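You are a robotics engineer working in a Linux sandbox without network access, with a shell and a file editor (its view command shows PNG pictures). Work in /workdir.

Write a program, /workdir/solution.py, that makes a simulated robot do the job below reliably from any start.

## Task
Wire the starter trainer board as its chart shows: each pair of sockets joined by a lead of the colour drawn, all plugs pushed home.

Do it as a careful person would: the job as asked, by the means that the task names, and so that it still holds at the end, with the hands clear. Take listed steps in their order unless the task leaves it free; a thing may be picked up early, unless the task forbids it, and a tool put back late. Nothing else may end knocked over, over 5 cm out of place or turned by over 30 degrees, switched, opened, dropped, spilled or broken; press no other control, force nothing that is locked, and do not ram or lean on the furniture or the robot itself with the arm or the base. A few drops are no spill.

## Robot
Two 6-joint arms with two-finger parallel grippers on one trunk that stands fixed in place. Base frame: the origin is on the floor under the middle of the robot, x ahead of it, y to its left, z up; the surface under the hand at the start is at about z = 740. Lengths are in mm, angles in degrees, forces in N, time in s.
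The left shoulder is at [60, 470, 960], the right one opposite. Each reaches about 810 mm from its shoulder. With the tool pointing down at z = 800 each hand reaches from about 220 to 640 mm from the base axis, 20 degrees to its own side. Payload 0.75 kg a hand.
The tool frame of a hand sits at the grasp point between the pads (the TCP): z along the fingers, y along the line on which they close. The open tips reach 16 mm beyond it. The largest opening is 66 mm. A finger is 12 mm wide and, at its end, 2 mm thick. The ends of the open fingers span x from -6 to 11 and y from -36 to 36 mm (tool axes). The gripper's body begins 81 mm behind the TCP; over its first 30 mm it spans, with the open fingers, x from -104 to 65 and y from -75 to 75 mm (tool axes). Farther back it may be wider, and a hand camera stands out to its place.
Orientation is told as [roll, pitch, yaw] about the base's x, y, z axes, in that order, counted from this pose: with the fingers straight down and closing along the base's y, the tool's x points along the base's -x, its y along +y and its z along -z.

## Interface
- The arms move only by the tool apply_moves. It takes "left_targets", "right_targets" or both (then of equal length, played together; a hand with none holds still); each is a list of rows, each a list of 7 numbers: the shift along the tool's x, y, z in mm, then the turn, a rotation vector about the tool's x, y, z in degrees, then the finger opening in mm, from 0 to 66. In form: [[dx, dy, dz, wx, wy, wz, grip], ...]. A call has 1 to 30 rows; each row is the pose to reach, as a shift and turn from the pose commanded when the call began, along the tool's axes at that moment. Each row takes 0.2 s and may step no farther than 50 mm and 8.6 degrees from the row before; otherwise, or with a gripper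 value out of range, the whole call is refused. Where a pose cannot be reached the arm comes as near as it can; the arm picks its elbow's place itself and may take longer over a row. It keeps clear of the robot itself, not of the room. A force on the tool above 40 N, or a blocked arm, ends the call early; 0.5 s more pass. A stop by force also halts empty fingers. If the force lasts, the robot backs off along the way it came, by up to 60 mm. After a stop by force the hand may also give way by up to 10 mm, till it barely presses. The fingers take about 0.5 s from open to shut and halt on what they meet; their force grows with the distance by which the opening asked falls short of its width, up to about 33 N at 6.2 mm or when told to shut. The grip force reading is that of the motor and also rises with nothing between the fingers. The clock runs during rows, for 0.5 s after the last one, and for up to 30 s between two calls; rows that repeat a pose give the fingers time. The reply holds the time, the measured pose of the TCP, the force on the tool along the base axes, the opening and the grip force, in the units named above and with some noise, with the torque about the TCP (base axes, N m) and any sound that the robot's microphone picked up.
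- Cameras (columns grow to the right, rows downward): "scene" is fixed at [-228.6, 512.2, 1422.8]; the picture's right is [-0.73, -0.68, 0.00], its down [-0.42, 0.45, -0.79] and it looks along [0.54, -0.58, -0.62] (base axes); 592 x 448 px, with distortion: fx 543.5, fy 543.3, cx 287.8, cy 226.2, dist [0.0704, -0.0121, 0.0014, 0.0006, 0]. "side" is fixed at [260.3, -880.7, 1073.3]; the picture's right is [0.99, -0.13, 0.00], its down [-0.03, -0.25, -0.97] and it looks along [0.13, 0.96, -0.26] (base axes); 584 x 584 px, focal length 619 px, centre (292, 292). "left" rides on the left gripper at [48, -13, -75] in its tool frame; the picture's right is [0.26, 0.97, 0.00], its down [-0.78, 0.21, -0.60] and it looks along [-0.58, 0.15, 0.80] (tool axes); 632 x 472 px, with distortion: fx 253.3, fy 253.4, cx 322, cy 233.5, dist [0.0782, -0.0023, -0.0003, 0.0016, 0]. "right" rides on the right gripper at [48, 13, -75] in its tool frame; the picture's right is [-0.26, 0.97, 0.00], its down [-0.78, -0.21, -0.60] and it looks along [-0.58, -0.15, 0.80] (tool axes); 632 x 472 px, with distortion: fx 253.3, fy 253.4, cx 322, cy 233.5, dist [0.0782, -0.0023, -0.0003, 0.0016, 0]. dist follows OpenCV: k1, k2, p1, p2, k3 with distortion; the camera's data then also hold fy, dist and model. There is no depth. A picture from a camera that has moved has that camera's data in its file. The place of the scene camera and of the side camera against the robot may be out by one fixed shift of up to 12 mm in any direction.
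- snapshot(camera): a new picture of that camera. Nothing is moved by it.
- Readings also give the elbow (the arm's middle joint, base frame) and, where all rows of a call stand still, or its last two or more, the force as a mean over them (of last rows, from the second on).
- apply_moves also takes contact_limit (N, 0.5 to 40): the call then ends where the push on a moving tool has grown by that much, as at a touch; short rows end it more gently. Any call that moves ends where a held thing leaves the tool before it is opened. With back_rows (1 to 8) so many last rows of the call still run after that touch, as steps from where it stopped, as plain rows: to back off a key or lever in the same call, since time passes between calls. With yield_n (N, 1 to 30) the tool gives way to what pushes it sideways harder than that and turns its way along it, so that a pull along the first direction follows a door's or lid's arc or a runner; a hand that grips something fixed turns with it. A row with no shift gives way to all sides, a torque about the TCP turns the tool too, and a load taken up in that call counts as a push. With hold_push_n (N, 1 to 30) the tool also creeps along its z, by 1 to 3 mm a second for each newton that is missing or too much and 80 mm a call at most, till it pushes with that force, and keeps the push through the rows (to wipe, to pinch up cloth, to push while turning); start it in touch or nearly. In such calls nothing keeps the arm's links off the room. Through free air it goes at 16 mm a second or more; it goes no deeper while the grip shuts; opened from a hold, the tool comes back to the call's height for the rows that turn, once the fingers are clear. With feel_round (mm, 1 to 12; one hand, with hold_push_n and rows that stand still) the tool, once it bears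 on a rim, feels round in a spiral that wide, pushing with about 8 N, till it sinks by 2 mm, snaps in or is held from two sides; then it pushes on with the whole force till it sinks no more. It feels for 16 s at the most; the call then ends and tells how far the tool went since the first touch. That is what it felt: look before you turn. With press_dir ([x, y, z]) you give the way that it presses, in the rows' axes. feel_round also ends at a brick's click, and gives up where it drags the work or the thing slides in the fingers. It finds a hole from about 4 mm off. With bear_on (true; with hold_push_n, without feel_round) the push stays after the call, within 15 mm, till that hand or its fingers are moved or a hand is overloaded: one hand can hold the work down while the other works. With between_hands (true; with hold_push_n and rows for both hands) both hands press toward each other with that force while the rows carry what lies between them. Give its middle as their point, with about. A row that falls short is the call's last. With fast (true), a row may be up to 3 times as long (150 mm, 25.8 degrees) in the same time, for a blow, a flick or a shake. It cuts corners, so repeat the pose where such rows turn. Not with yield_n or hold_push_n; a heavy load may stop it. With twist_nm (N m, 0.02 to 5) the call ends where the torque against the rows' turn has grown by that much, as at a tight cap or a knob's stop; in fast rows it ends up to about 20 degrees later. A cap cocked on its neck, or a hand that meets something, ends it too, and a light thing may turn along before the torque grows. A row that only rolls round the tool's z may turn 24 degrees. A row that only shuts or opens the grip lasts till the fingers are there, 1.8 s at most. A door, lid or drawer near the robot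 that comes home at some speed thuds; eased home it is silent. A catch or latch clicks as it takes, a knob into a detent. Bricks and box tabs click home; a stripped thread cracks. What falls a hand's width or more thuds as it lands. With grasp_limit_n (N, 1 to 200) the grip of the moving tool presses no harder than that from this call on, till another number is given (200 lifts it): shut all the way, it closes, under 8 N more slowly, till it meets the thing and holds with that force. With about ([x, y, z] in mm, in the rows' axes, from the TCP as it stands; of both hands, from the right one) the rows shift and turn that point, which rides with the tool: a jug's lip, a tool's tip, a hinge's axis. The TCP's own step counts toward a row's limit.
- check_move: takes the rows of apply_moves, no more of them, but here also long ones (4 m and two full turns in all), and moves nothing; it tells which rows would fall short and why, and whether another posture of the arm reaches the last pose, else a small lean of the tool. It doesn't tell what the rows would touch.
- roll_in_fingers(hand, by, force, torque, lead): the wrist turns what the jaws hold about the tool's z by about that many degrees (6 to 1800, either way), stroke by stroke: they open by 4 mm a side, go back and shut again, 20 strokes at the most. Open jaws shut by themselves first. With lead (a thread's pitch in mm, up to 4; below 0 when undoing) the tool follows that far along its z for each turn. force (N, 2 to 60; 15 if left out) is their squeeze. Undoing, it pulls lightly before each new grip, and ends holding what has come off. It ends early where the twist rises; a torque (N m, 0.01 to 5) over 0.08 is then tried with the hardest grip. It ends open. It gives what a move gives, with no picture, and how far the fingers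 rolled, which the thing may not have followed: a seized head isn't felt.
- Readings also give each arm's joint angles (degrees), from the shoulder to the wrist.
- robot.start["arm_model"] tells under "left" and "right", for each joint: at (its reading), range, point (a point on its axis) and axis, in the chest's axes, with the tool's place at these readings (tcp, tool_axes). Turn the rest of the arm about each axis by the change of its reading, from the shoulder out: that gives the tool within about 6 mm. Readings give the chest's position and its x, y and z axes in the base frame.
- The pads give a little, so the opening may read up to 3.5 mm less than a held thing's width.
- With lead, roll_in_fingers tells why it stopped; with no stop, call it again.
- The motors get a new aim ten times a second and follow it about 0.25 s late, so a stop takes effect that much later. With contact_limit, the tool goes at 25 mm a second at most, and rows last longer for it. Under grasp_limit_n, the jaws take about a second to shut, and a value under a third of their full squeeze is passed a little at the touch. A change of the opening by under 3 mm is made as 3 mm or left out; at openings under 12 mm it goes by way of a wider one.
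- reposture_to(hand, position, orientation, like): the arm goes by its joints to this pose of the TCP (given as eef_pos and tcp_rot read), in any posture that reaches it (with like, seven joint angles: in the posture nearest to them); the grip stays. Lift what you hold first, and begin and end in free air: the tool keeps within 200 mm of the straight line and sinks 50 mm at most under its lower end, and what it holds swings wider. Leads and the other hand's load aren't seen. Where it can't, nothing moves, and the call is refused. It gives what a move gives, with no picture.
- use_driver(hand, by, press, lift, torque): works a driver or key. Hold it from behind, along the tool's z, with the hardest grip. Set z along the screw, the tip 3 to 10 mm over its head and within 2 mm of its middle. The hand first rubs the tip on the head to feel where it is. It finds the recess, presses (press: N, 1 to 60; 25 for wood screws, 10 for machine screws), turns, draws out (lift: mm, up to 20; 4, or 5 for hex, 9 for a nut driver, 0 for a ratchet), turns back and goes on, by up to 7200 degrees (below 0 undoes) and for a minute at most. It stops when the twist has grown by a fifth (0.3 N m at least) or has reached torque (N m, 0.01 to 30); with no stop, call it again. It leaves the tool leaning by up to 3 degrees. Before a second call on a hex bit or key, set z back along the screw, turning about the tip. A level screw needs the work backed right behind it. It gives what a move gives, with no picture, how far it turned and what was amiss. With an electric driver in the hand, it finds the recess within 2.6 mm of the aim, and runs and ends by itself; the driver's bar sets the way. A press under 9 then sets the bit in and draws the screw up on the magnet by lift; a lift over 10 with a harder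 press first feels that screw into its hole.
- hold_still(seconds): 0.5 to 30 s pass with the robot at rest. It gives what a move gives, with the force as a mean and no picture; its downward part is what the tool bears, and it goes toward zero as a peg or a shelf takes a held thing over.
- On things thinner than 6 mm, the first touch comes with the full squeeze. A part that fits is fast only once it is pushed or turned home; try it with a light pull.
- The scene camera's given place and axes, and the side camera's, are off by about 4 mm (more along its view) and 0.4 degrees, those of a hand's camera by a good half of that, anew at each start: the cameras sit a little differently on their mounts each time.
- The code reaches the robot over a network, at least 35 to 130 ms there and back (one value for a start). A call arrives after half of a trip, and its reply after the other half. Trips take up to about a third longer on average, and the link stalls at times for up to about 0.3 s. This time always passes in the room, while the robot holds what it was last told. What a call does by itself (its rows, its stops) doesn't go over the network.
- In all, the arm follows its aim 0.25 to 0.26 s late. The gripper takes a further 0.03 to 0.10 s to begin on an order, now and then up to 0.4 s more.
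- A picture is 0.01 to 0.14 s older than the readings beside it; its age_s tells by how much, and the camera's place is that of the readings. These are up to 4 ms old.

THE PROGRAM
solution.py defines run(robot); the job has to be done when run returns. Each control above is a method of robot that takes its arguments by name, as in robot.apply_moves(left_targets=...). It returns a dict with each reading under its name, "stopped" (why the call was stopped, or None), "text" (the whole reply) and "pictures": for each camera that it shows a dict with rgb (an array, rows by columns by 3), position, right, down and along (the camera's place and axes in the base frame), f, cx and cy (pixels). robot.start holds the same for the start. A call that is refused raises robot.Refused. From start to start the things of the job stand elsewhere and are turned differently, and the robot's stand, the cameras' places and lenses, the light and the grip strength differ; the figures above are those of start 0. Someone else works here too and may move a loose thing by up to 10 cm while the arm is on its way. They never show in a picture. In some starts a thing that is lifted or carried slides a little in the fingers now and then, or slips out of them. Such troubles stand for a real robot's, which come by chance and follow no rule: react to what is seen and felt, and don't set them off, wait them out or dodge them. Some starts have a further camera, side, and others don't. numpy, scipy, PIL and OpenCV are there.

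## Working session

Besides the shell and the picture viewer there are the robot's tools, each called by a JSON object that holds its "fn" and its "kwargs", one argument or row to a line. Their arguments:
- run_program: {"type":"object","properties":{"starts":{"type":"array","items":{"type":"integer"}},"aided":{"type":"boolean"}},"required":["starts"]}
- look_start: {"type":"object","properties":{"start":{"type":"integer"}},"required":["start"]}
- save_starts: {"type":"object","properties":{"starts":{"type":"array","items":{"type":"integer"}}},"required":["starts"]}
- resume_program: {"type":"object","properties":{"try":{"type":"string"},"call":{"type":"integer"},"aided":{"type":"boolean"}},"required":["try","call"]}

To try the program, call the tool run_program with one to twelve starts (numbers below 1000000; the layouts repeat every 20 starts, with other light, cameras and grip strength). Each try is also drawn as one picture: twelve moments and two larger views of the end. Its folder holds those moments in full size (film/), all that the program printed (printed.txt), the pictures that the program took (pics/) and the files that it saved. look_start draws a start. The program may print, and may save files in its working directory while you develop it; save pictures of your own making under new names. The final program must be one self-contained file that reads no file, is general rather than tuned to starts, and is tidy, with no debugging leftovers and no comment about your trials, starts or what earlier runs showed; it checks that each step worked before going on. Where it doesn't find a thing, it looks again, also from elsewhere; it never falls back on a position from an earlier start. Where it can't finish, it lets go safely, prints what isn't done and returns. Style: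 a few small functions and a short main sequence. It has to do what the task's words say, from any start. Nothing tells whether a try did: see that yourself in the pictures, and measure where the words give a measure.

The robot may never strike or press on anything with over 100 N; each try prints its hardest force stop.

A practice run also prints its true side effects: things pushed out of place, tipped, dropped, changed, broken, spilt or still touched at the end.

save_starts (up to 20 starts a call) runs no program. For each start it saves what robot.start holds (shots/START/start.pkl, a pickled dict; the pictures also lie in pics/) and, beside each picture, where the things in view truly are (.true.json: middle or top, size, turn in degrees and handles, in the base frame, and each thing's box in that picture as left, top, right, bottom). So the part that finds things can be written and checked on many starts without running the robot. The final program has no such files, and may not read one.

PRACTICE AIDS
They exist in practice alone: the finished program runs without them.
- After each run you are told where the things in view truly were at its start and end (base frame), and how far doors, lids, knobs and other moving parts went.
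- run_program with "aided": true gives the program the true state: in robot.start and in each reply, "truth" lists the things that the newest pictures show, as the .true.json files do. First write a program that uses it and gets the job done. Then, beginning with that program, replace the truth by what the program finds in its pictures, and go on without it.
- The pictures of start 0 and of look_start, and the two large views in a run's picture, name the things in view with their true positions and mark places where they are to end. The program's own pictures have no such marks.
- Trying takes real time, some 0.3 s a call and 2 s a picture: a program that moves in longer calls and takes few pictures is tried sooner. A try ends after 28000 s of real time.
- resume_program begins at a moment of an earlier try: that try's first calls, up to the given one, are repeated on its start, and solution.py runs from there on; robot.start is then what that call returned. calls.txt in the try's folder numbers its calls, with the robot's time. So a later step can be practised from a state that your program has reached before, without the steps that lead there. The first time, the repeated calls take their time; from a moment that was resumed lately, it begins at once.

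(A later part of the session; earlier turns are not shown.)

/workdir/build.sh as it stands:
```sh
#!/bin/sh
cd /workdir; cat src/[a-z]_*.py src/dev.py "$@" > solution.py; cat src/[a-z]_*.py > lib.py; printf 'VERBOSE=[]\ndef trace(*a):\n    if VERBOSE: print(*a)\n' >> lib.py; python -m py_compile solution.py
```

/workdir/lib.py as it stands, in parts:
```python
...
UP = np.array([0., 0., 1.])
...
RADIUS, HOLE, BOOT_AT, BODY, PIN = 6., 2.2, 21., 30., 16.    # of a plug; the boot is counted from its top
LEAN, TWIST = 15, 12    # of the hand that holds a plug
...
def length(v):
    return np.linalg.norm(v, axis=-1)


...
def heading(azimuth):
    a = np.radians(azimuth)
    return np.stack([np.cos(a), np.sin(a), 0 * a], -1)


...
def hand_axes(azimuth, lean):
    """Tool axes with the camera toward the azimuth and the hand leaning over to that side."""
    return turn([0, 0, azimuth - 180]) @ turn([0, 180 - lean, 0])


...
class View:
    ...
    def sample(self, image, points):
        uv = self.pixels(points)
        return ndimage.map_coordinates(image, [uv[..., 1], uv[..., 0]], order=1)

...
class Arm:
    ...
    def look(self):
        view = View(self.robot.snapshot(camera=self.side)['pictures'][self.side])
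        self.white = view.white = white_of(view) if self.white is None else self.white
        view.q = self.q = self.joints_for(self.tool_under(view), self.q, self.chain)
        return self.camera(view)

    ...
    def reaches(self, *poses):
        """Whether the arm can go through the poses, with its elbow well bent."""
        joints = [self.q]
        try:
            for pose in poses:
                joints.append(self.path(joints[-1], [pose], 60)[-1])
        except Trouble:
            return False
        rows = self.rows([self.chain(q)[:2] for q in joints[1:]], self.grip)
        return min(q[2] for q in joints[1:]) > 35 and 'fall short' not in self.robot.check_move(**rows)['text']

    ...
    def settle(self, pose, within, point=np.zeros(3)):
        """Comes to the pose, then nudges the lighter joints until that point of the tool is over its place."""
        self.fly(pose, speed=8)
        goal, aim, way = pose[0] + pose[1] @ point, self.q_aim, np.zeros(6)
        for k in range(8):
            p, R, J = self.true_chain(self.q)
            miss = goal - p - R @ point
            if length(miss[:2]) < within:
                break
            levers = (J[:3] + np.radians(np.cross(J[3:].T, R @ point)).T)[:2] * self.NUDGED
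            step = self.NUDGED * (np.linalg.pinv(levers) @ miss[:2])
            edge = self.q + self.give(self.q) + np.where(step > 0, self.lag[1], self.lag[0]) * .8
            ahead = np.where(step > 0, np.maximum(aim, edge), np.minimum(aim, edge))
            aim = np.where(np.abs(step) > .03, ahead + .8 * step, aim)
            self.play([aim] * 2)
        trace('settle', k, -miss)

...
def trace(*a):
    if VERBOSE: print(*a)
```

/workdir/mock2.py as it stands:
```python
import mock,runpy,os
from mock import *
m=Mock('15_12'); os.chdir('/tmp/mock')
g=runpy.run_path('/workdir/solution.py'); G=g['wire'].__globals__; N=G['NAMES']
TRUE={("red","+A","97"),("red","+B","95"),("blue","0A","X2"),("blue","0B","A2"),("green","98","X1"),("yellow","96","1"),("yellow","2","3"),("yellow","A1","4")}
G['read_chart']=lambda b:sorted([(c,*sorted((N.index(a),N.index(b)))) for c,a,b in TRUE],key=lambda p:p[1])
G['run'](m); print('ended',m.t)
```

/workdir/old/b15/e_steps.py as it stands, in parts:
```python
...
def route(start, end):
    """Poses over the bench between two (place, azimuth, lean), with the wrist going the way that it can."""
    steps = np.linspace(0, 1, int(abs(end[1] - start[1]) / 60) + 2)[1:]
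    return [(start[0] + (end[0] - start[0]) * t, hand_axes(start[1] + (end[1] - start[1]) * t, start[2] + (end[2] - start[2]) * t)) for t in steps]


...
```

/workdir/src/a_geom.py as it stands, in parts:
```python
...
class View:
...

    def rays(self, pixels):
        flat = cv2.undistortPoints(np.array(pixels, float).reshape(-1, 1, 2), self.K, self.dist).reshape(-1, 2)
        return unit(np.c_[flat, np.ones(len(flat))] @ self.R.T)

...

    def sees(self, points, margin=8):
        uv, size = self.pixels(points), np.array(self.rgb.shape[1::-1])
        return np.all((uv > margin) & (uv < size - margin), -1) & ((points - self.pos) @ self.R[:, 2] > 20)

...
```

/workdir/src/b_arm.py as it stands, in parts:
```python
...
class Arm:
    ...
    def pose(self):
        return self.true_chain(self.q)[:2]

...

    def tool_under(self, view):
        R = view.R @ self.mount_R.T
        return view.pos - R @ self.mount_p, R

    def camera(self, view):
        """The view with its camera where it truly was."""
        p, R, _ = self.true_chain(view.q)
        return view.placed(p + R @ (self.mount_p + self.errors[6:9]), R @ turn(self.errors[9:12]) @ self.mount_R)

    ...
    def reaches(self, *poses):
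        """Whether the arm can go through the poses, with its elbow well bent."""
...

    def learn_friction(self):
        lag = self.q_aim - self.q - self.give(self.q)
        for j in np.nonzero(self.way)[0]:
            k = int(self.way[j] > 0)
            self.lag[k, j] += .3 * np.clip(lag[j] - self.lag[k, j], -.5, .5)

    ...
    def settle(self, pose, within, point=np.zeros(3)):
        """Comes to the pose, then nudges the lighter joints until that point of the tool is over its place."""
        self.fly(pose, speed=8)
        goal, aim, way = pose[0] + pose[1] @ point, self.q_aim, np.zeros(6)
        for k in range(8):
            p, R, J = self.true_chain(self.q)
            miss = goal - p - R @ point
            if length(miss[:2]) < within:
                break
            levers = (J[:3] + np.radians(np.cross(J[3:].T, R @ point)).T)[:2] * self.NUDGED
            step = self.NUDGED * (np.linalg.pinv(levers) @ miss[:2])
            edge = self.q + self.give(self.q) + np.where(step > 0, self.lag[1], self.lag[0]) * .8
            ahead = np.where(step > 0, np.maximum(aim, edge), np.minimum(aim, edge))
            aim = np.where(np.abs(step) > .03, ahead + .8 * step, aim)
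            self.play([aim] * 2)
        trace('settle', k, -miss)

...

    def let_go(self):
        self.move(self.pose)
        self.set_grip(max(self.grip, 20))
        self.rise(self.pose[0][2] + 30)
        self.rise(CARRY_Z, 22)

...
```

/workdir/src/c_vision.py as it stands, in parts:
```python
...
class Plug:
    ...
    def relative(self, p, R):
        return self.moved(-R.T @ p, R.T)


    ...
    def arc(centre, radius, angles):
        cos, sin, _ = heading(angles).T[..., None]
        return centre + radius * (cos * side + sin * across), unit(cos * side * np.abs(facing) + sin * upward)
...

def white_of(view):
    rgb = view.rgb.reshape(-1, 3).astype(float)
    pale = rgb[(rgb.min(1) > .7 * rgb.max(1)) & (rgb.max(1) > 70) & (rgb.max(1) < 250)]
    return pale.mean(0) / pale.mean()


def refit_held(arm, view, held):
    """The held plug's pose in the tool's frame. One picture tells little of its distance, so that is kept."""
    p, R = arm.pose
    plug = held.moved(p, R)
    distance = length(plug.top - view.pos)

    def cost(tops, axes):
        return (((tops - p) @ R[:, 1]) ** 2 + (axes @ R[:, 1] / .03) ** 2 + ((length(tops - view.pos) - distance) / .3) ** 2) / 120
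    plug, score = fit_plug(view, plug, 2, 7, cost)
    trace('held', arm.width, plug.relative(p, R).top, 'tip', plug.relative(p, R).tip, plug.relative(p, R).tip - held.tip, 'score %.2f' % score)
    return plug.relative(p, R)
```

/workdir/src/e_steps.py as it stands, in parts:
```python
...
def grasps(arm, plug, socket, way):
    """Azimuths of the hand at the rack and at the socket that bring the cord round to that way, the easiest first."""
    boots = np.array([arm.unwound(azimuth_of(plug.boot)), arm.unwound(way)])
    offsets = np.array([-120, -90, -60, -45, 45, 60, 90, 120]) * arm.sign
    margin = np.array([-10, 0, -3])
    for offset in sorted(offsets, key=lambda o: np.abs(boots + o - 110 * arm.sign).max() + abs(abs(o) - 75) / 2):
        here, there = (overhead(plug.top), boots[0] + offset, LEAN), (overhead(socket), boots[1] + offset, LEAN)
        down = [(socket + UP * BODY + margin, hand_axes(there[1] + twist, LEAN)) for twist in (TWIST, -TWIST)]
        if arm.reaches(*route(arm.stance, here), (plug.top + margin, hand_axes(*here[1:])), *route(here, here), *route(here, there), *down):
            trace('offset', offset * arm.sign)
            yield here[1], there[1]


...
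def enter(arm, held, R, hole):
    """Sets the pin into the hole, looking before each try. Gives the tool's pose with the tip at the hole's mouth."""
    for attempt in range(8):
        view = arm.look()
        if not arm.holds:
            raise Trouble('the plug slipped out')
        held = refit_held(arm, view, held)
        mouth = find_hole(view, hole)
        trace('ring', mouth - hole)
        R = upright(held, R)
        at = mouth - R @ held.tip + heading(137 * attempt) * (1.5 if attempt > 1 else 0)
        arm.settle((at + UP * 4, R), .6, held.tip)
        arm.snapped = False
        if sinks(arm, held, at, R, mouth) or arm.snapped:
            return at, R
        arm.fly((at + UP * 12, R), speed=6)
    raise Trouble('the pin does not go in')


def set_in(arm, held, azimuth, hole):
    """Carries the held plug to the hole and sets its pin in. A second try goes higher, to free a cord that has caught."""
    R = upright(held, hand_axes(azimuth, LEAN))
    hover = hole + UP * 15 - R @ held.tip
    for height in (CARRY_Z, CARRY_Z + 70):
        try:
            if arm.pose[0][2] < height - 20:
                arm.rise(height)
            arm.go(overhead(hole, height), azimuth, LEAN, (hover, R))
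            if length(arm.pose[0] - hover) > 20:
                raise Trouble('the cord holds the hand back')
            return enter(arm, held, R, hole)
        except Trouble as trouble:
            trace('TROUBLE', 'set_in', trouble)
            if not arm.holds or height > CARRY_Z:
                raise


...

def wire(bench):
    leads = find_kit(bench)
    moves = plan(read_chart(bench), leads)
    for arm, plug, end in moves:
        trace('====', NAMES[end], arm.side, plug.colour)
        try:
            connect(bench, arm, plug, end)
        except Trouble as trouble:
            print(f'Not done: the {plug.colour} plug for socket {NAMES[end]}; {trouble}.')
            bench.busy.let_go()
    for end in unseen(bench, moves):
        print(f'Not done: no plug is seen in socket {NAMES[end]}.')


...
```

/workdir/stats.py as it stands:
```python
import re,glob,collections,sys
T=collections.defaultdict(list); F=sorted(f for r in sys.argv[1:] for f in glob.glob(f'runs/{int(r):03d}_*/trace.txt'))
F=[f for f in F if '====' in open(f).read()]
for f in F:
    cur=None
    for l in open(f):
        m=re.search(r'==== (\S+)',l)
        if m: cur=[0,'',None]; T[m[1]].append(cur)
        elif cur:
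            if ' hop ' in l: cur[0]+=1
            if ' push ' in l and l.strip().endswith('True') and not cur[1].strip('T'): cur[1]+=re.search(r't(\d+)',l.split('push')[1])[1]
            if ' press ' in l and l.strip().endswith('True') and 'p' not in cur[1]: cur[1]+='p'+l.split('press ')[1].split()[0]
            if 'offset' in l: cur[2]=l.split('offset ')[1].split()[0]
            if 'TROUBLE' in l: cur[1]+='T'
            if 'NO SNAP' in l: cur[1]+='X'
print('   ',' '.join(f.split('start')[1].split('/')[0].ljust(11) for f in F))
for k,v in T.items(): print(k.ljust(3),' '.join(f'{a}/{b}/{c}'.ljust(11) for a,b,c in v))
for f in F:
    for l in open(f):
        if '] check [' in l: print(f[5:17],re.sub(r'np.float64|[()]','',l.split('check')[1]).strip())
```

```bash
cd /workdir && python stats.py 23; grep -h "real time" runs/023_*/trace.txt | cut -c1-80 | head -3; for s in 502 504 510; do grep -B12 -A12 "NO SNAP" runs/023_start$s/trace.txt | grep "push\|press\|SNAP\|hop" | cut -c1-120; echo; done
```

```text
    500         501         502         503         504         505         506         507         508         509         510         511        
1   1/18/-45    1/18/-60    1/18/-60    1/16/-60    1/16/-45    1/18/-45    1/18/-60    1/18/-45    1/18/-45    1/20/-60    1/16/-60    1/20/-45   
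96  1/18/-45    1/20/-45    1/18/-45    1/18/-45    1/18/-45    1/16/-45    1/16/-45    1/18/-45    1/20/-45    1/18/-45    1/20/-45    1/18/-45   
4   1/20/45     2/20/45     1/18/45     3/20/45     1/18/45     1/18/45     1/16/45     1/18/45     1/18/45     1/18/45     1/18/45     1/18/45    
A1  1/16/-45    1/20/-45    1/16/-45    1/16/-45    1/23/-45    1/18/-45    1/18/-45    1/20/-45    1/18/-45    1/20/-45    1/23/-45    1/20/-45   
0B  1/20/60     1/18/60     1/18/60     2/20/60     1/20/60     1/16/90     2/23/60     1/12/60     1/18/60     2/23/60     1/Xp12/90   1/16/60    
A2  1/23/90     1/23/90     1/23/90     1/23/90     1/Xp6/90    1/18/-45    1/16/-45    2/18/-45    1/18/-45    1/18/90     1/18/-45    1/26/120   
3   1/18/45     1/16/45     1/18/45     1/18/45     1/18/45     1/18/45     5/18/45     1/16/45     1/16/45     2/18/45     1/23/45     1/18/45    
2   1/16/-45    1/16/-45    1/12/-45    1/18/-45    7/18/-45    1/16/-45    1/16/-45    1/18/-45    2/18/-45    3/16/-45    1/16/-45    1/18/-45   
97  1/16/-45    1/16/-45    1/16/-45    1/20/-45    1/26/-60    1/20/-60    1/16/-60    1/20/-45    1/23/-60    1/23/-45    1/16/-60    1/20/-60   
+A  1/16/-90    1/16/-90    1/16/-90    1/18/-90    1/16/-90    1/16/-90    1/16/-90    1/16/-90    1/16/-90    1/16/-90    1/16/-90    1/18/-90   
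95  1/16/-45    1/16/-45    1/18/-45    1/12/-45    1/18/-45    1/18/-45    1/16/-45    1/16/-45    1/16/-45    1/18/-45    1/20/-45    1/18/-45   
+B  1/20/-120   1/16/-120   1/20/-120   1/18/-120   1/20/-120   2/18/-120   1/23/-120   1/18/-120   1/20/-120   2/20/-120   2/18/-120   1/18/-120  
X2  1/18/45     1/23/45     2/20/45     1/20/45     1/18/45     1/20/45     1/23/45     1/18/45     1/23/45     2/18/45     1/18/45     1/18/45    
0A  1/20/-45    1/16/-45    1/16/-45    1/18/-45    1/16/-45    2/16/-45    1/18/-45    1/16/-45    1/20/-45    1/16/-45    1/18/-45    1/18/-45   
X1  1/16/45     1/18/45     1/20/45     1/20/45     1/16/45     1/16/45     1/18/45     1/16/45     1/20/45     1/16/45     1/20/45     1/18/45    
98  1/20/45     1/20/45     1/Xp12/45   2/20/45     1/18/45     1/23/45     1/18/45     1/18/45     1/Xp16/45   1/20/45     1/23/45     1/23/45    
023_start500 [0.73, 0.63, 0.7, 0.68, 0.59, 0.74, 0.69, 0.76, 0.67, 0.67, 0.66, 0.69, 0.73, 0.59, 0.73, 0.66]
023_start501 [0.71, 0.64, 0.62, 0.66, 0.53, 0.68, 0.69, 0.74, 0.65, 0.72, 0.67, 0.69, 0.72, 0.6, 0.73, 0.65]
023_start502 [0.73, 0.5, 0.66, 0.7, 0.56, 0.64, 0.69, 0.73, 0.67, 0.64, 0.56, 0.67, 0.68, 0.52, 0.74, 0.6]
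023_start503 [0.69, 0.59, 0.68, 0.59, 0.56, 0.67, 0.71, 0.74, 0.63, 0.65, 0.62, 0.7, 0.69, 0.56, 0.72, 0.63]
023_start504 [0.71, 0.63, 0.68, 0.64, 0.53, 0.68, 0.7, 0.76, 0.65, 0.7, 0.67, 0.68, 0.72, 0.59, 0.75, 0.64]
023_start505 [0.75, 0.65, 0.7, 0.64, 0.57, 0.74, 0.71, 0.74, 0.65, 0.59, 0.66, 0.63, 0.69, 0.56, 0.73, 0.67]
023_start506 [0.79, 0.64, 0.73, 0.69, 0.59, 0.74, 0.72, 0.79, 0.69, 0.73, 0.69, 0.68, 0.69, 0.61, 0.74, 0.63]
023_start507 [0.72, 0.63, 0.68, 0.58, 0.56, 0.61, 0.71, 0.76, 0.66, 0.71, 0.66, 0.72, 0.69, 0.55, 0.72, 0.68]
023_start508 [0.71, 0.63, 0.71, 0.67, 0.58, 0.73, 0.72, 0.75, 0.65, 0.68, 0.66, 0.71, 0.7, 0.6, 0.74, 0.66]
023_start509 [0.75, 0.65, 0.72, 0.63, 0.54, 0.67, 0.72, 0.79, 0.67, 0.77, 0.69, 0.74, 0.72, 0.59, 0.75, 0.66]
023_start510 [0.73, 0.67, 0.68, 0.66, 0.59, 0.66, 0.73, 0.75, 0.68, 0.66, 0.69, 0.71, 0.71, 0.61, 0.76, 0.65]
023_start511 [0.73, 0.68, 0.7, 0.66, 0.51, 0.61, 0.7, 0.77, 0.66, 0.67, 0.69, 0.71, 0.74, 0.6, 0.74, 0.63]
[526 796s] real time 1277.921418428421 MB 245
[520 804s] real time 1294.9205372333527 MB 245
[547 872s] real time 1363.270983695984 MB 245
[497 787s] hop 0 ring 0 pushed [-0.93  1.65 -7.05]
[498 789s] push t12 [ -0.53   0.77 -10.53] [7.0, -10.7, 18.0] 29.0 False
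[499 791s] push t16 [ -0.68   1.03 -13.16] [12.4, -17.1, 8.6] 29.3 False
[500 794s] push t18 [ -0.75   1.35 -15.66] [13.7, -19.4, 9.5] 29.0 False
[501 797s] push t20 [ -0.69   1.82 -17.48] [12.6, -18.0, 12.7] 29.1 False
[502 799s] push t23 [ -0.31   2.24 -18.99] [13.7, -19.8, 15.4] 28.5 False
[503 802s] push t26 [ -0.37   2.55 -21.79] [14.6, -22.5, 16.0] 28.8 False
[503 802s] NO SNAP
[515 822s] press 6 [ 0.18 -0.77  0.16] [-3.8, -6.8, 14.7] False
[516 823s] press 6 [ 0.18 -0.77  0.16] [-2.4, -5.2, 14.4] False
[517 824s] press 12 [-0.33 -1.07 -1.74] [4.0, 3.8, 22.8] True
[518 825s] press 20 [-0.23 -1.27 -1.84] [8.6, 13.6, 34.9] True

[222 327s] hop 0 ring 0 pushed [-0.83 -0.48 -5.89]
[223 328s] push t12 [-0.49 -0.64 -9.2 ] [-0.4, -1.8, 13.9] 24.1 False
[224 331s] push t16 [ -0.32  -0.63 -11.69] [-4.5, -3.6, 17.0] 25.0 False
[225 333s] push t18 [ -0.01  -0.34 -13.2 ] [-3.5, -1.9, 18.1] 25.0 False
[226 336s] push t20 [ -0.27  -0.45 -14.3 ] [-2.5, 0.5, 17.4] 24.8 False
[227 338s] push t23 [ -0.23  -0.95 -16.31] [-3.4, -0.3, 20.5] 25.1 False
[228 341s] push t26 [ -0.32  -0.95 -18.13] [-0.2, 1.3, 23.1] 25.4 False
[228 341s] NO SNAP
[240 354s] press 6 [0.66 0.06 0.55] [5.8, 6.5, 14.6] True
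[241 355s] press 20 [ 0.16 -0.03 -0.66] [3.8, 3.1, 27.1] True

[179 271s] hop 0 ring 0 pushed [-0.63 -3.33 -6.86]
[180 272s] push t12 [-0.45 -2.8  -7.95] [2.3, 2.9, 15.9] 33.4 False
[181 275s] push t16 [  0.13  -1.43 -10.75] [-5.2, -10.4, 16.5] 33.0 False
[182 278s] push t18 [  0.39  -1.23 -12.82] [0.4, -0.8, 18.2] 32.8 False
[183 280s] push t20 [  0.59  -1.28 -14.36] [-1.9, -4.7, 18.0] 33.2 False
[184 283s] push t23 [  0.46  -1.36 -15.31] [-3.4, -8.2, 21.9] 32.9 False
[185 285s] push t26 [  0.51  -1.37 -17.12] [8.9, 15.5, 26.1] 33.0 False
[185 285s] NO SNAP
[196 304s] press 6 [0.28 1.11 1.04] [4.5, -6.4, 16.5] False
[197 305s] press 6 [0.09 1.22 0.04] [4.7, -7.4, 15.8] False
[198 306s] press 12 [ 0.01  0.71 -0.15] [-1.8, 0.3, 17.8] True
[199 307s] press 20 [-0.71  1.12 -1.67] [0.6, -0.2, 26.7] True
```

View /workdir/runs/023_start504/film.png

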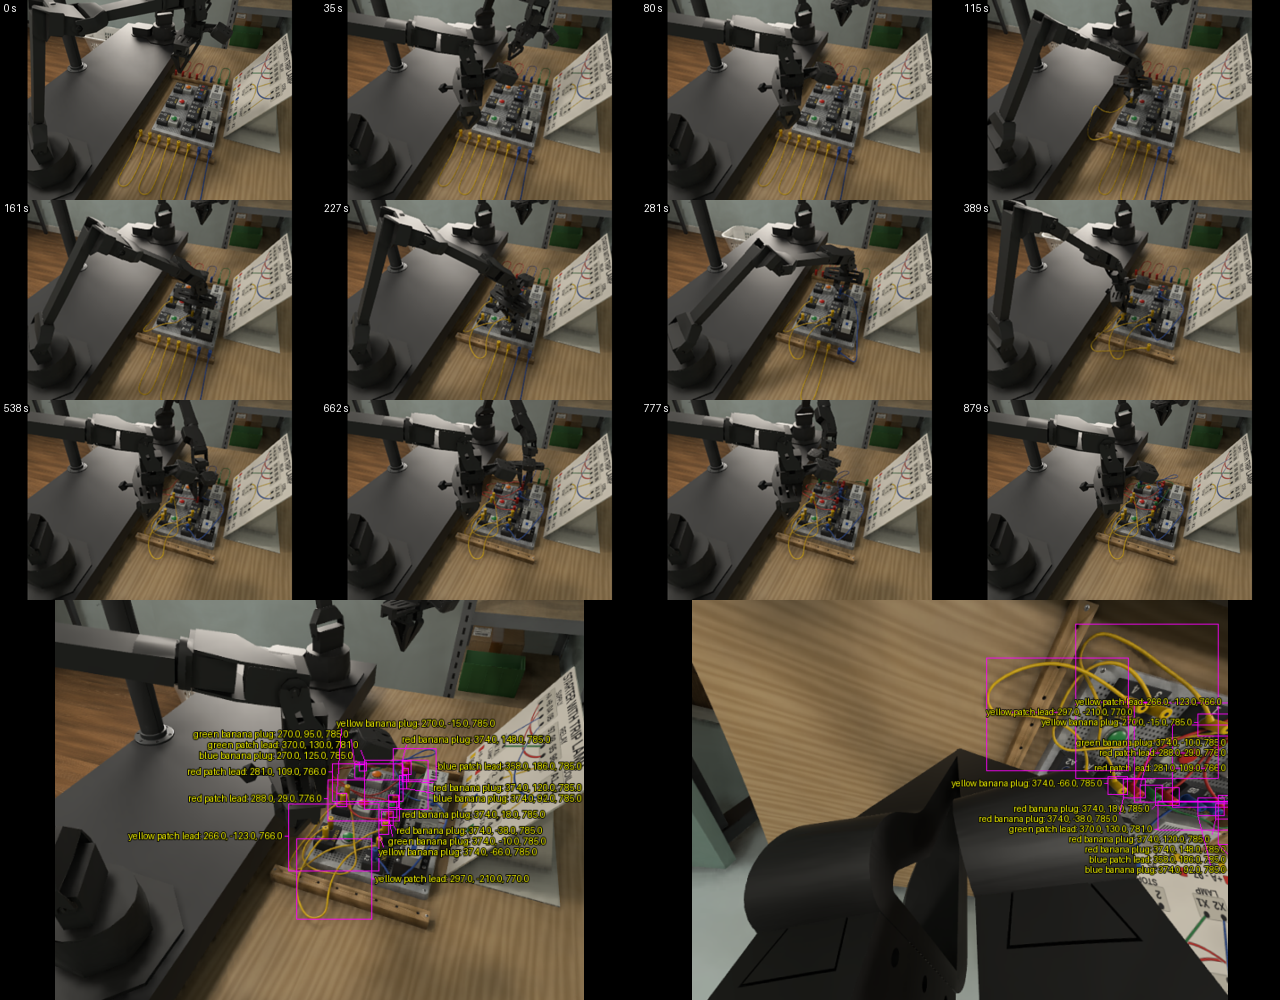

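```bash
cd /workdir && sed -n '/==== 2 /,/==== 97/p' runs/023_start504/trace.txt | cut -c1-140; sed -n '/==== 3 /,/==== 2 /p' runs/023_start506/trace.txt | cut -c1-140
```

```text
[269 396s] ==== 2 right yellow
[271 400s] locate [ 401.02 -220.79  792.06] [-0. -0.  1.] foot [1.78 0.69 0.06] boot -90 score 0.57
[272 400s] offset -45
[274 402s] locate [ 401.16 -220.42  792.12] [0.01 0.01 1.  ] foot [1.72 0.67 0.12] boot -162 score 0.49
[277 406s] settle 2 [ 0.27 -0.11 -0.9 ]
[278 407s] closed 10.6 [ 0.37 -0.21 -0.9 ]
[279 409s] pulled 0 [-19.26  -5.77  32.46] [9.6, 5.5, -4.5]
[282 416s] held 10.6 [-1.11 -0.39 -1.48] tip [11.52 -0.22 42.75] [-0.49 -0.22 -0.73] score 0.41
[282 416s] ring [ 0.54 -0.11  0.  ]
[288 422s] settle 5 [-0.53 -0.26 -2.4 ]
[290 424s] hop 0 ring 0 pushed [ 0.35 -0.46 -2.13]
[292 426s] held 10.4 [-1.23 -0.22 -1.51] tip [11.78 -0.23 42.61] [ 0.26 -0.01 -0.14] score 0.41
[292 426s] ring [0.47 0.18 0.  ]
[295 429s] settle 2 [-0.34  0.29 -0.99]
[297 431s] hop 0 ring 0 pushed [ 1.04 -0.76 -2.25]
[299 432s] held 10.4 [-1.19 -0.26 -1.49] tip [11.44 -0.42 42.74] [-0.34 -0.2   0.13] score 0.41
[299 432s] ring [0.52 0.06 0.  ]
[304 437s] settle 4 [-0.47  0.23 -2.79]
[306 439s] hop 0 ring 0 pushed [ 1.47 -1.15 -1.02]
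[308 441s] held 10.6 [-1.2  -0.49 -1.56] tip [11.31 -0.13 42.71] [-0.13  0.29 -0.03] score 0.42
[308 441s] ring [ 0.49 -0.04  0.  ]
[312 445s] settle 3 [-0.15 -0.43 -2.4 ]
[314 447s] hop 0 ring 0 pushed [ 2.82  1.1  -0.93]
[316 448s] held 10.6 [-1.27 -0.38 -1.59] tip [11.33 -0.12 42.65] [ 0.02  0.02 -0.06] score 0.41
[316 448s] ring [ 0.54 -0.15  0.  ]
[325 457s] settle 7 [ 0.11 -1.17 -3.53]
[327 459s] hop 0 ring 0 pushed [ 0.14 -1.21 -1.56]
[329 460s] held 10.4 [-1.32 -0.29 -1.62] tip [11.5  -0.31 42.56] [ 0.17 -0.19 -0.09] score 0.41
[329 460s] ring [0.39 0.19 0.  ]
[337 468s] settle 7 [-0.23  0.02 -2.85]
[339 470s] hop 0 ring 0 pushed [ 2.6  -0.61 -0.57]
[341 471s] held 10.4 [-1.47 -0.23 -1.71] tip [12.64 -0.44 42.07] [ 1.13 -0.13 -0.49] score 0.40
[341 471s] ring [ 0.48 -0.1   0.  ]
[344 475s] settle 2 [-0.22  0.43 -1.  ]
[346 477s] hop 0 ring 0 pushed [ 0.37  0.37 -3.95]
[347 478s] push t12 [  0.12  -1.29 -10.76] [-3.2, -3.4, 11.8] 25.1 False
[348 481s] push t16 [  0.19  -1.34 -14.96] [-4.9, -7.2, 16.4] 25.2 False
[349 483s] push t18 [  0.39  -0.73 -16.96] [-6.0, -9.6, 19.0] 25.3 True
[350 486s] push t20 [  0.33  -1.   -19.87] [-5.4, -7.5, 19.2] 25.1 True
[350 486s] SNAP
[356 497s] ==== 97 left red
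[221 340s] ==== 3 right yellow
[223 344s] locate [ 361.47 -223.31  792.04] [-0.01  0.01  1.  ] foot [ 1.4  -0.23  0.05] boot -90 score 0.64
[224 344s] offset 45
[226 346s] locate [ 361.26 -223.66  792.02] [-0. -0.  1.] foot [ 0.83 -0.22  0.02] boot -93 score 0.54
[227 348s] settle 0 [-0.06  0.61 -0.76]
[228 349s] closed 10.6 [-0.18  0.54 -0.95]
[229 352s] pulled 0 [ -1.78 -22.2   30.22] [6.2, 4.5, -7.3]
[232 357s] held 10.6 [ 0.08 -0.25 -0.92] tip [11.54  0.17 43.63] [-0.31  0.17  0.17] score 0.40
[232 357s] ring [-0.11  0.12  0.  ]
[234 359s] settle 1 [ 0.36 -0.12 -0.9 ]
[236 361s] hop 0 ring 0 pushed [ 2.33 -0.49 -0.8 ]
[238 362s] held 10.6 [-0.21 -0.52 -1.18] tip [12.21 -0.12 43.11] [ 0.67 -0.29 -0.52] score 0.41
[238 362s] ring [-0.29 -0.02  0.  ]
[241 366s] settle 2 [ 0.22 -0.29 -0.92]
[243 368s] hop 0 ring 0 pushed [ 2.   -0.74 -0.61]
[245 369s] held 10.6 [-0.21 -0.39 -1.15] tip [12.08 -0.26 43.18] [-0.13 -0.14  0.06] score 0.39
[245 369s] ring [-0.31  0.05  0.  ]
[249 374s] settle 3 [ 0.   -0.35 -0.45]
[251 376s] hop 0 ring 0 pushed [ 1.9  -2.39 -0.54]
[253 377s] held 10.6 [-0.2  -0.29 -1.14] tip [12.45 -0.07 43.09] [ 0.37  0.19 -0.08] score 0.41
[253 377s] ring [-0.35 -0.16  0.  ]
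[255 379s] settle 1 [ 0.06 -0.42  0.03]
[257 381s] hop 0 ring 0 pushed [ 3.58  0.56 -0.58]
[259 383s] held 10.6 [-0.64 -0.46 -1.46] tip [12.98 -0.13 42.48] [ 0.53 -0.06 -0.61] score 0.39
[259 383s] ring [-0.23 -0.17  0.  ]
[268 392s] settle 7 [ 0.93 -0.65 -2.46]
[270 394s] hop 0 ring 0 pushed [-0.41 -0.23 -5.34]
[271 395s] push t12 [ 0.71  0.03 -9.69] [0.1, -0.5, 7.8] 32.9 False
[272 398s] push t16 [  0.5   -0.08 -12.6 ] [6.0, 16.6, 3.7] 32.5 False
[273 400s] push t18 [  0.42  -0.2  -15.4 ] [7.4, 15.7, 4.8] 32.6 True
[274 403s] push t20 [  0.71  -0.08 -16.61] [7.0, 15.6, 8.7] 33.0 True
[274 403s] SNAP
[278 408s] ==== 2 right yellow
```

```bash
cd /workdir && cat > hops.py <<'E'
import re,glob,sys,numpy as np
np.set_printoptions(precision=1,suppress=True,linewidth=200)
seqs=[]
for f in sorted(f for r in sys.argv[1:] for f in glob.glob(f'runs/{int(r):03d}_*/trace.txt')):
    cur=None
    for l in open(f):
        m=re.search(r'==== (\S+)',l)
        if m: cur=[f[5:17],m[1],[]]; seqs.append(cur)
        elif 'TROUBLE' in l: cur=None
        elif cur and 'settle' in l: st=np.array(l.split('[')[2].split(']')[0].split(),float)
        elif cur and ' hop ' in l: cur[2].append((np.array(l.split('pushed [')[1].split(']')[0].split(),float),st))
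import collections
print(collections.Counter(len(s[2]) for s in seqs))
by=collections.defaultdict(list)
for s in seqs:
    if s[2]: by[s[1]].append(s[2][0][0][:2]-s[2][0][1][:2])
for k,v in by.items(): print(k,np.mean(v,0),np.std(v,0))
for s in seqs:
    if len(s[2])>1: print(s[0],s[1],' | '.join(f'{h[0]}' for h in s[2]))
E
python hops.py 19 20 23
```

```text
Counter({1: 504, 2: 50, 5: 7, 3: 5, 4: 3, 0: 3, 7: 1})
1 [ 0.2 -1.1] [0.5 0.6]
96 [-0.2 -1.2] [0.6 0.7]
4 [ 0.  -0.1] [0.9 1. ]
A1 [-0.5 -1.2] [0.6 0.7]
0B [ 0.1 -1.2] [0.9 1.1]
A2 [-0.5 -0.5] [0.7 0.7]
3 [ 0.2 -0.3] [0.8 0.7]
2 [ 0.2 -0.6] [0.6 0.5]
97 [-0.9  1.4] [0.6 0.7]
+A [-0.3  0.2] [0.4 0.3]
95 [-0.7  0.8] [0.6 0.7]
+B [-0.6  1.1] [0.5 0.8]
X2 [-0.5  0.7] [1.1 0.7]
0A [-0.1  0.4] [0.6 0.8]
X1 [0.2 0.8] [0.5 0.8]
98 [-0.8  1.3] [0.7 0.8]
019_start302 A1 [ 0.5 -0.6 -3.1] | [-0.  -0.1 -9.3]
019_start302 0B [ 2.4  1.5 -0.9] | [-0.1 -0.7 -4.1]
019_start302 3 [-0.  -2.2 -0.5] | [ 0.1 -0.8 -5.2]
019_start302 98 [-0.9  0.6 -2.4] | [-0.3  1.4 -7.4]
019_start303 2 [ 0.5 -0.8 -2.9] | [ 0.1 -1.6 -2. ] | [ 0.6 -3.7 -2.2] | [-0.7 -0.4 -8.9]
019_start303 95 [ 1.3 -1.  -0.2] | [-0.3  0.8 -5.5]
019_start303 X1 [ 0.1  0.7 -3. ] | [ 0.9  0.5 -3.2] | [ 0.5 -0.4 -3.1]
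019_start304 4 [ 0.9 -0.5 -0.8] | [-0.6 -1.3 -5. ]
019_start304 2 [-0.5 -0.9 -3. ] | [-0.4 -0.7 -3.1] | [ 1.1 -1.5 -1.6] | [ 2.3  0.6 -1.4] | [-0.7 -0.8 -6.9]
019_start307 4 [1.4 1.8 0.4] | [2.  1.3 0.5] | [1.4 0.1 0.4] | [2.1 3.5 0.6] | [-2.4 -0.3 -4.5]
019_start307 A2 [ 0.4  0.4 -1. ] | [ 0.1 -0.1 -0.9] | [ 0.1 -0.8 -1. ] | [ 1.3  1.8 -1.6] | [-1.8  0.  -6. ]
019_start310 4 [ 0.8  0.2 -0. ] | [ 0.1 -0.6 -5.2]
019_start310 X2 [ 1.1  0.2 -0.5] | [-0.6  1.7 -4.9]
019_start310 0A [ 0.9 -0.5 -0.5] | [ 1.4 -0.1  0. ] | [ 0.4 -1.  -6.5]
019_start311 0B [ 2.6 -2.2 -1.1] | [-0.1 -1.  -2.9] | [ 2.5 -1.5 -1.3] | [ 2.4  1.2 -1.1] | [-1.2 -2.4 -5.1]
019_start312 X2 [ 0.  -0.7 -2.7] | [-1.1  0.7 -5.8]
019_start312 0A [ 1.4 -1.9 -0.5] | [-0.1  0.8 -3.3] | [ 1.3 -1.9 -0.7] | [-0.9  2.1 -5.9]
019_start315 4 [0.9 2.  0.2] | [ 2.1  0.3 -0. ] | [ 1.8 -0.6  0.1] | [2.2 1.  0.2] | [-1.5 -0.8 -3.9]
019_start315 3 [ 3.1 -0.1  0.8] | [-0.8  0.1 -4.5]
019_start315 2 [-0.3  0.9  2.4] | [ 0.5 -1.3 -5.2]
019_start315 +A [ 0.2  0.4 -3.4] | [ 0.1  0.1 -5.4]
019_start316 4 [1.3 1.2 0.7] | [-1.2 -0.4 -4.8]
019_start316 +B [-1.7 -0.9 -0.5] | [ 0.1  1.4 -5.8]
019_start316 X2 [ 2.1 -0.6 -0.2] | [-0.7  0.6 -5.7]
019_start317 4 [ 0.9  0.6 -0.4] | [-1.2 -1.6 -6. ]
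019_start319 4 [ 2.4 -0.5 -0.4] | [ 0.3 -0.5 -6.2]
020_start316 3 [-0.4 -0.1 -3. ] | [-0.5  0.1 -6.7]
020_start400 4 [ 0.2  0.1 -0.6] | [ 0.4 -0.9 -5.6]
020_start401 A2 [-0.5  0.9 -1.4] | [ 0.   0.2 -4.2]
020_start401 98 [-0.4  0.8 -1.3] | [-1.3  1.9 -4.7]
020_start403 4 [ 1.   0.6 -0.9] | [-0.4 -0.5 -5.2]
020_start403 0B [ 2.9 -1.2 -1.6] | [ 2.8 -1.5 -1.8] | [ 0.3 -1.9 -3.6]
020_start405 4 [ 1.9 -0.2 -0.2] | [-0.1 -0.7 -5.4]
020_start405 0B [ 2.1 -0.6 -0.2] | [-1.  -2.  -7.3]
020_start405 A2 [ 1.3  0.8 -0.8] | [ 0.8  0.8 -0.6] | [ 0.8 -1.3 -0.6] | [ 1.2  1.5 -0.9] | [-2.1 -1.8 -7.3]
020_start406 1 [ 0.9 -2.3 -1.8] | [ 0.2 -3.3 -5.8]
020_start406 +B [-0.7  0.2 -1. ] | [-1.4  1.2 -5.7]
020_start407 A2 [ 0.5 -0.  -0.5] | [-0.2 -0.9 -5.4]
020_start407 3 [3.1 0.7 0.9] | [-0.   0.5 -5.7]
020_start407 2 [ 1.1 -0.9 -3.5] | [ 0.7 -0.5 -7.3]
020_start407 95 [-0.7 -0.  -0.5] | [-0.8  1.3 -6.2]
020_start408 A2 [ 0.8 -0.1 -1.3] | [-0.1 -0.9 -8.3]
020_start408 +B [ 0.6 -0.  -2.8] | [-0.7  0.9 -6.5]
020_start409 +B [-1.1  2.1 -0.9] | [-0.4  0.8 -5.8]
020_start413 1 [-0.8 -1.3 -0.2] | [ 0.3 -1.5 -5.7]
020_start413 4 [ 0.6  0.5 -0.1] | [-0.8 -0.6 -5. ]
020_start413 X2 [ 2.3 -0.4 -0. ] | [-0.4  1.4 -4.9]
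020_start419 A2 [ 1.2 -0.1 -0.1] | [-0.8 -0.1 -1. ] | [ 0.5 -0.8 -0.6] | [-0.8  1.  -7.2]
023_start501 4 [ 0.6  1.1 -0.1] | [-0.2 -0.2 -4.9]
023_start502 X2 [ 1.5  1.  -0.7] | [-0.6  2.1 -5.6]
023_start503 4 [ 0.3  0.8 -0.9] | [ 0.6 -0.3 -1.4] | [ 0.  -1.1 -4.7]
023_start503 0B [ 0.2  1.  -3.3] | [-0.1 -1.2 -7.2]
023_start503 98 [ 0.6  1.1 -1.7] | [-0.5  1.5 -7.2]
023_start504 2 [ 0.3 -0.5 -2.1] | [ 1.  -0.8 -2.2] | [ 1.5 -1.1 -1. ] | [ 2.8  1.1 -0.9] | [ 0.1 -1.2 -1.6] | [ 2.6 -0.6 -0.6] | [ 0.4  0.4 -4. ]
023_start505 +B [-0.5  0.9 -0.7] | [-0.6  0.9 -5.6]
023_start505 0A [ 0.2  0.  -3.5] | [-0.6  0.3 -7.4]
023_start506 0B [-0.8 -1.  -1.7] | [-0.4 -2.  -6.4]
023_start506 3 [ 2.3 -0.5 -0.8] | [ 2.  -0.7 -0.6] | [ 1.9 -2.4 -0.5] | [ 3.6  0.6 -0.6] | [-0.4 -0.2 -5.3]
023_start507 A2 [ 1.1  0.  -1.2] | [-1.1 -0.4 -6.1]
023_start508 2 [ 2.6 -0.6 -0.9] | [-0.  -1.3 -6.5]
023_start509 0B [ 1.2  1.4 -1.2] | [-0.5 -0.5 -4.8]
023_start509 3 [ 1.9  1.1 -0.2] | [-0.2  0.1 -4.7]
023_start509 2 [-0.2 -0.4 -3.1] | [-0.2 -0.6 -3.3] | [-0.1 -0.7 -8. ]
023_start509 +B [ 0.5 -0.3 -2.9] | [-0.9  1.  -6.1]
023_start509 X2 [ 0.9  0.3 -0.1] | [-0.7  0.5 -6.7]
023_start510 +B [-0.7  1.8 -1.1] | [-0.5  2.2 -6.5]
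```

```bash
cd /workdir && python - <<'E'
p='src/e_steps.py'; s=open(p).read()
s=s.replace('''    for attempt in range(8):
        view = arm.look()''','''    for nudge in [0, 0, *heading([180, 270, 90, 225, 135, 0]) * 1.5]:
        view = arm.look()''')
s=s.replace("at = mouth - R @ held.tip + heading(137 * attempt) * (1.5 if attempt > 1 else 0)","at = mouth + nudge - R @ held.tip")
open(p,'w').write(s)
E
cat > final.py <<'E'
"""Builds the clean program from src/."""
import re,glob,sys
s=''.join(open(f).read() for f in sorted(glob.glob('/workdir/src/[a-z]_*.py')))
s=re.sub(r'(?m)^ *trace\(.*\n','',s)
s=s.replace('for k in range(8):\n            p, R, J','for _ in range(8):\n            p, R, J').replace('except Trouble as trouble:\n            if ','except Trouble:\n            if ')
open(sys.argv[1],'w').write(s)
E
python final.py clean.py; wc -l clean.py; python -m pyflakes clean.py 2>&1 | head; awk 'length>120{print FILENAME":"FNR": "length": "$0}' clean.py; grep -n "trace\|trouble" clean.py
```

```text
911 clean.py
python3.13: No module named pyflakes
clean.py:351: 124:         """A picture from a stance, or from as near as the arm comes. The stance is the left arm's; the right mirrors it."""
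clean.py:372: 122:     disc, hole = (cv2.GaussianBlur(np.clip((edge - r) * scale + .5, 0, 1), (0, 0), .5 * scale) for edge in (outer, inner))
clean.py:422: 128:     """Takes the chart to be turned by yaw. Gives how many dots fit, the view in its frame, and the map of the board onto it."""
clean.py:446: 124:         joined[:, a, b] = [view.sample(ink, curves / curves[..., 2:] - UP).mean(1).max() for ink in inks.transpose(2, 0, 1)]
clean.py:506: 125:             'foot': arc(tops - axes * (BODY - .3), RADIUS - .3, half + 180), 'rim': arc(tops - axes * .3, RADIUS - .3, half),
clean.py:571: 131:         return (((tops - p) @ R[:, 1]) ** 2 + (axes @ R[:, 1] / .03) ** 2 + ((length(tops - view.pos) - distance) / .3) ** 2) / 120
clean.py:717: 140:         if arm.reaches(*route(arm.stance, here), (plug.top + margin, hand_axes(*here[1:])), *route(here, here), *route(here, there), *down):
clean.py:789: 122:     """Carries the held plug to the hole and sets its pin in. A second try goes higher, to free a cord that has caught."""
433:def trace_chart(view):
671:            joined = np.maximum(joined, trace_chart(bench.use(arm).look_from(*stance, grip=0)))
895:        except Trouble as trouble:
896:            print(f'Not done: the {plug.colour} plug for socket {NAMES[end]}; {trouble}.')
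907:    except (Trouble, robot.Refused) as trouble:
908:        print(f'Not done: {trouble}.')
```

```bash
cd /workdir && python - <<'E'
def sub(p,*pairs):
    s=open(p).read()
    for a,b in pairs:
        assert s.count(a)==1,(p,a)
        s=s.replace(a,b)
    open(p,'w').write(s)
sub('src/b_arm.py',
 ('"""A picture from a stance, or from as near as the arm comes. The stance is the left arm\'s; the right mirrors it."""',
  '"""A picture from a stance (mirrored for the right arm), or from as near to it as the arm comes."""'),
 ('''    def tool_under(self, view):
''','''    def tool_under(self, view):
        """The tool's pose as read, from the place of its camera."""
'''),
 ('''    def let_go(self):
''','''    def let_go(self):
        """Eases off, opens and rises clear."""
'''),
 ('''    def learn_friction(self):
''','''    def learn_friction(self):
        """Notes by how much the joints stayed behind their aims, for either way of moving."""
'''))
sub('src/c_vision.py',
 ('''    disc, hole = (cv2.GaussianBlur(np.clip((edge - r) * scale + .5, 0, 1), (0, 0), .5 * scale) for edge in (outer, inner))
''','''    disc, hole = (cv2.GaussianBlur(np.clip((edge - r) * scale + .5, 0, 1), (0, 0), .5 * scale)
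                  for edge in (outer, inner))
'''),
 ('"""Takes the chart to be turned by yaw. Gives how many dots fit, the view in its frame, and the map of the board onto it."""',
  '"""For a chart turned by yaw: how many dots fit, the view in its frame, and the map of the board onto it."""'),
 ('''        joined[:, a, b] = [view.sample(ink, curves / curves[..., 2:] - UP).mean(1).max() for ink in inks.transpose(2, 0, 1)]
''','''        points = curves / curves[..., 2:] - UP
        joined[:, a, b] = [view.sample(ink, points).mean(1).max() for ink in inks.transpose(2, 0, 1)]
'''),
 ('''            'foot': arc(tops - axes * (BODY - .3), RADIUS - .3, half + 180), 'rim': arc(tops - axes * .3, RADIUS - .3, half),
''','''            'foot': arc(tops - axes * (BODY - .3), RADIUS - .3, half + 180),
            'rim': arc(tops - axes * .3, RADIUS - .3, half),
'''),
 ('''        return (((tops - p) @ R[:, 1]) ** 2 + (axes @ R[:, 1] / .03) ** 2 + ((length(tops - view.pos) - distance) / .3) ** 2) / 120
''','''        aside, askew, farther = (tops - p) @ R[:, 1], axes @ R[:, 1], length(tops - view.pos) - distance
        return (aside ** 2 + (askew / .03) ** 2 + (farther / .3) ** 2) / 120
'''),
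 ('''def white_of(view):
''','''def white_of(view):
    """The camera's colour cast."""
'''))
sub('src/e_steps.py',
 ('''        down = [(socket + UP * BODY + margin, hand_axes(there[1] + twist, LEAN)) for twist in (TWIST, -TWIST)]
        if arm.reaches(*route(arm.stance, here), (plug.top + margin, hand_axes(*here[1:])), *route(here, here), *route(here, there), *down):
''','''        pick = [(plug.top + margin, hand_axes(*here[1:])), (here[0], hand_axes(*here[1:]))]
        push = [(socket + UP * BODY + margin, hand_axes(there[1] + twist, LEAN)) for twist in (TWIST, -TWIST)]
        if arm.reaches(*route(arm.stance, here), *pick, *route(here, there), *push):
'''),
 ('"""Carries the held plug to the hole and sets its pin in. A second try goes higher, to free a cord that has caught."""',
  '"""Carries the held plug to the hole and sets its pin in. A second try goes higher, to free a caught cord."""'),
 ('''def wire(bench):
''','''def wire(bench):
    """Finds the kit, reads the chart, brings each plug home and looks the board over."""
'''))
E
python final.py clean.py; awk 'length>120{print FILENAME":"FNR": "length": "$0}' clean.py; python - <<'E'
import ast
src=open('/workdir/clean.py').read(); t=ast.parse(src)
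names=[n.id for n in ast.walk(t) if isinstance(n,ast.Name) and isinstance(n.ctx,ast.Load)]+[n.attr for n in ast.walk(t) if isinstance(n,ast.Attribute) and isinstance(n.ctx,ast.Load)]
for n in ast.walk(t):
    if isinstance(n,(ast.FunctionDef,ast.ClassDef)) and n.name not in names: print('unused def',n.name)
    if isinstance(n,(ast.Import,ast.ImportFrom)):
        for a in n.names:
            if (a.asname or a.name) not in names: print('unused import',a.name)
    if isinstance(n,ast.Attribute) and isinstance(n.ctx,ast.Store) and n.attr not in names: print('unused attr',n.attr)
    if isinstance(n,ast.FunctionDef):
        L={x.id for x in ast.walk(n) if isinstance(x,ast.Name) and isinstance(x.ctx,ast.Load)}
        S={x.id for x in ast.walk(n) if isinstance(x,ast.Name) and isinstance(x.ctx,ast.Store)}|{a.arg for a in n.args.args}
        if S-L-{'_','self'}: print(n.name,'unused',S-L-{'_','self'})
        if n.end_lineno-n.lineno>18: print('long',n.name,n.end_lineno-n.lineno+1)
for n in t.body:
    if isinstance(n,ast.Assign):
        for x in ast.walk(n):
            if isinstance(x,ast.Name) and isinstance(x.ctx,ast.Store) and x.id not in names: print('unused const',x.id)
E
```

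```text
refit_held unused {'score'}
long connect 21
unused def run
unused def __init__
unused def on_level
unused def __init__
settle unused {'way'}
unused def __init__
```

```bash
cd /workdir && grep -h " held " runs/02[123]_*/trace.txt | awk '{print $NF}' | sort -n | awk '{a[NR]=$1} END{print a[1],a[2],a[3],a[5],a[10],a[int(NR/2)],NR}'; python - <<'E'
def sub(p,*pairs):
    s=open(p).read()
    for a,b in pairs:
        assert s.count(a)==1,(p,a)
        s=s.replace(a,b)
    open(p,'w').write(s)
s=open('src/a_geom.py').read()
s=s[:s.index('    def rays(')]+s[s.index('    def sees('):]
open('src/a_geom.py','w').write(s)
sub('src/b_arm.py',("goal, aim, way = pose[0] + pose[1] @ point, self.q_aim, np.zeros(6)","goal, aim = pose[0] + pose[1] @ point, self.q_aim"))
sub('src/c_vision.py',("""score)
    return plug.relative(p, R)""","""score)
    return plug.relative(p, R) if score > .2 else held"""))
E
python final.py clean.py; grep -n "rays\|on_level" clean.py; ./build.sh && timeout 550 python mock2.py | tail -2
```

```text
0.27 0.27 0.28 0.29 0.30 0.47 537
Not done: no plug is seen in socket 98.
ended 583.4999999999975
```

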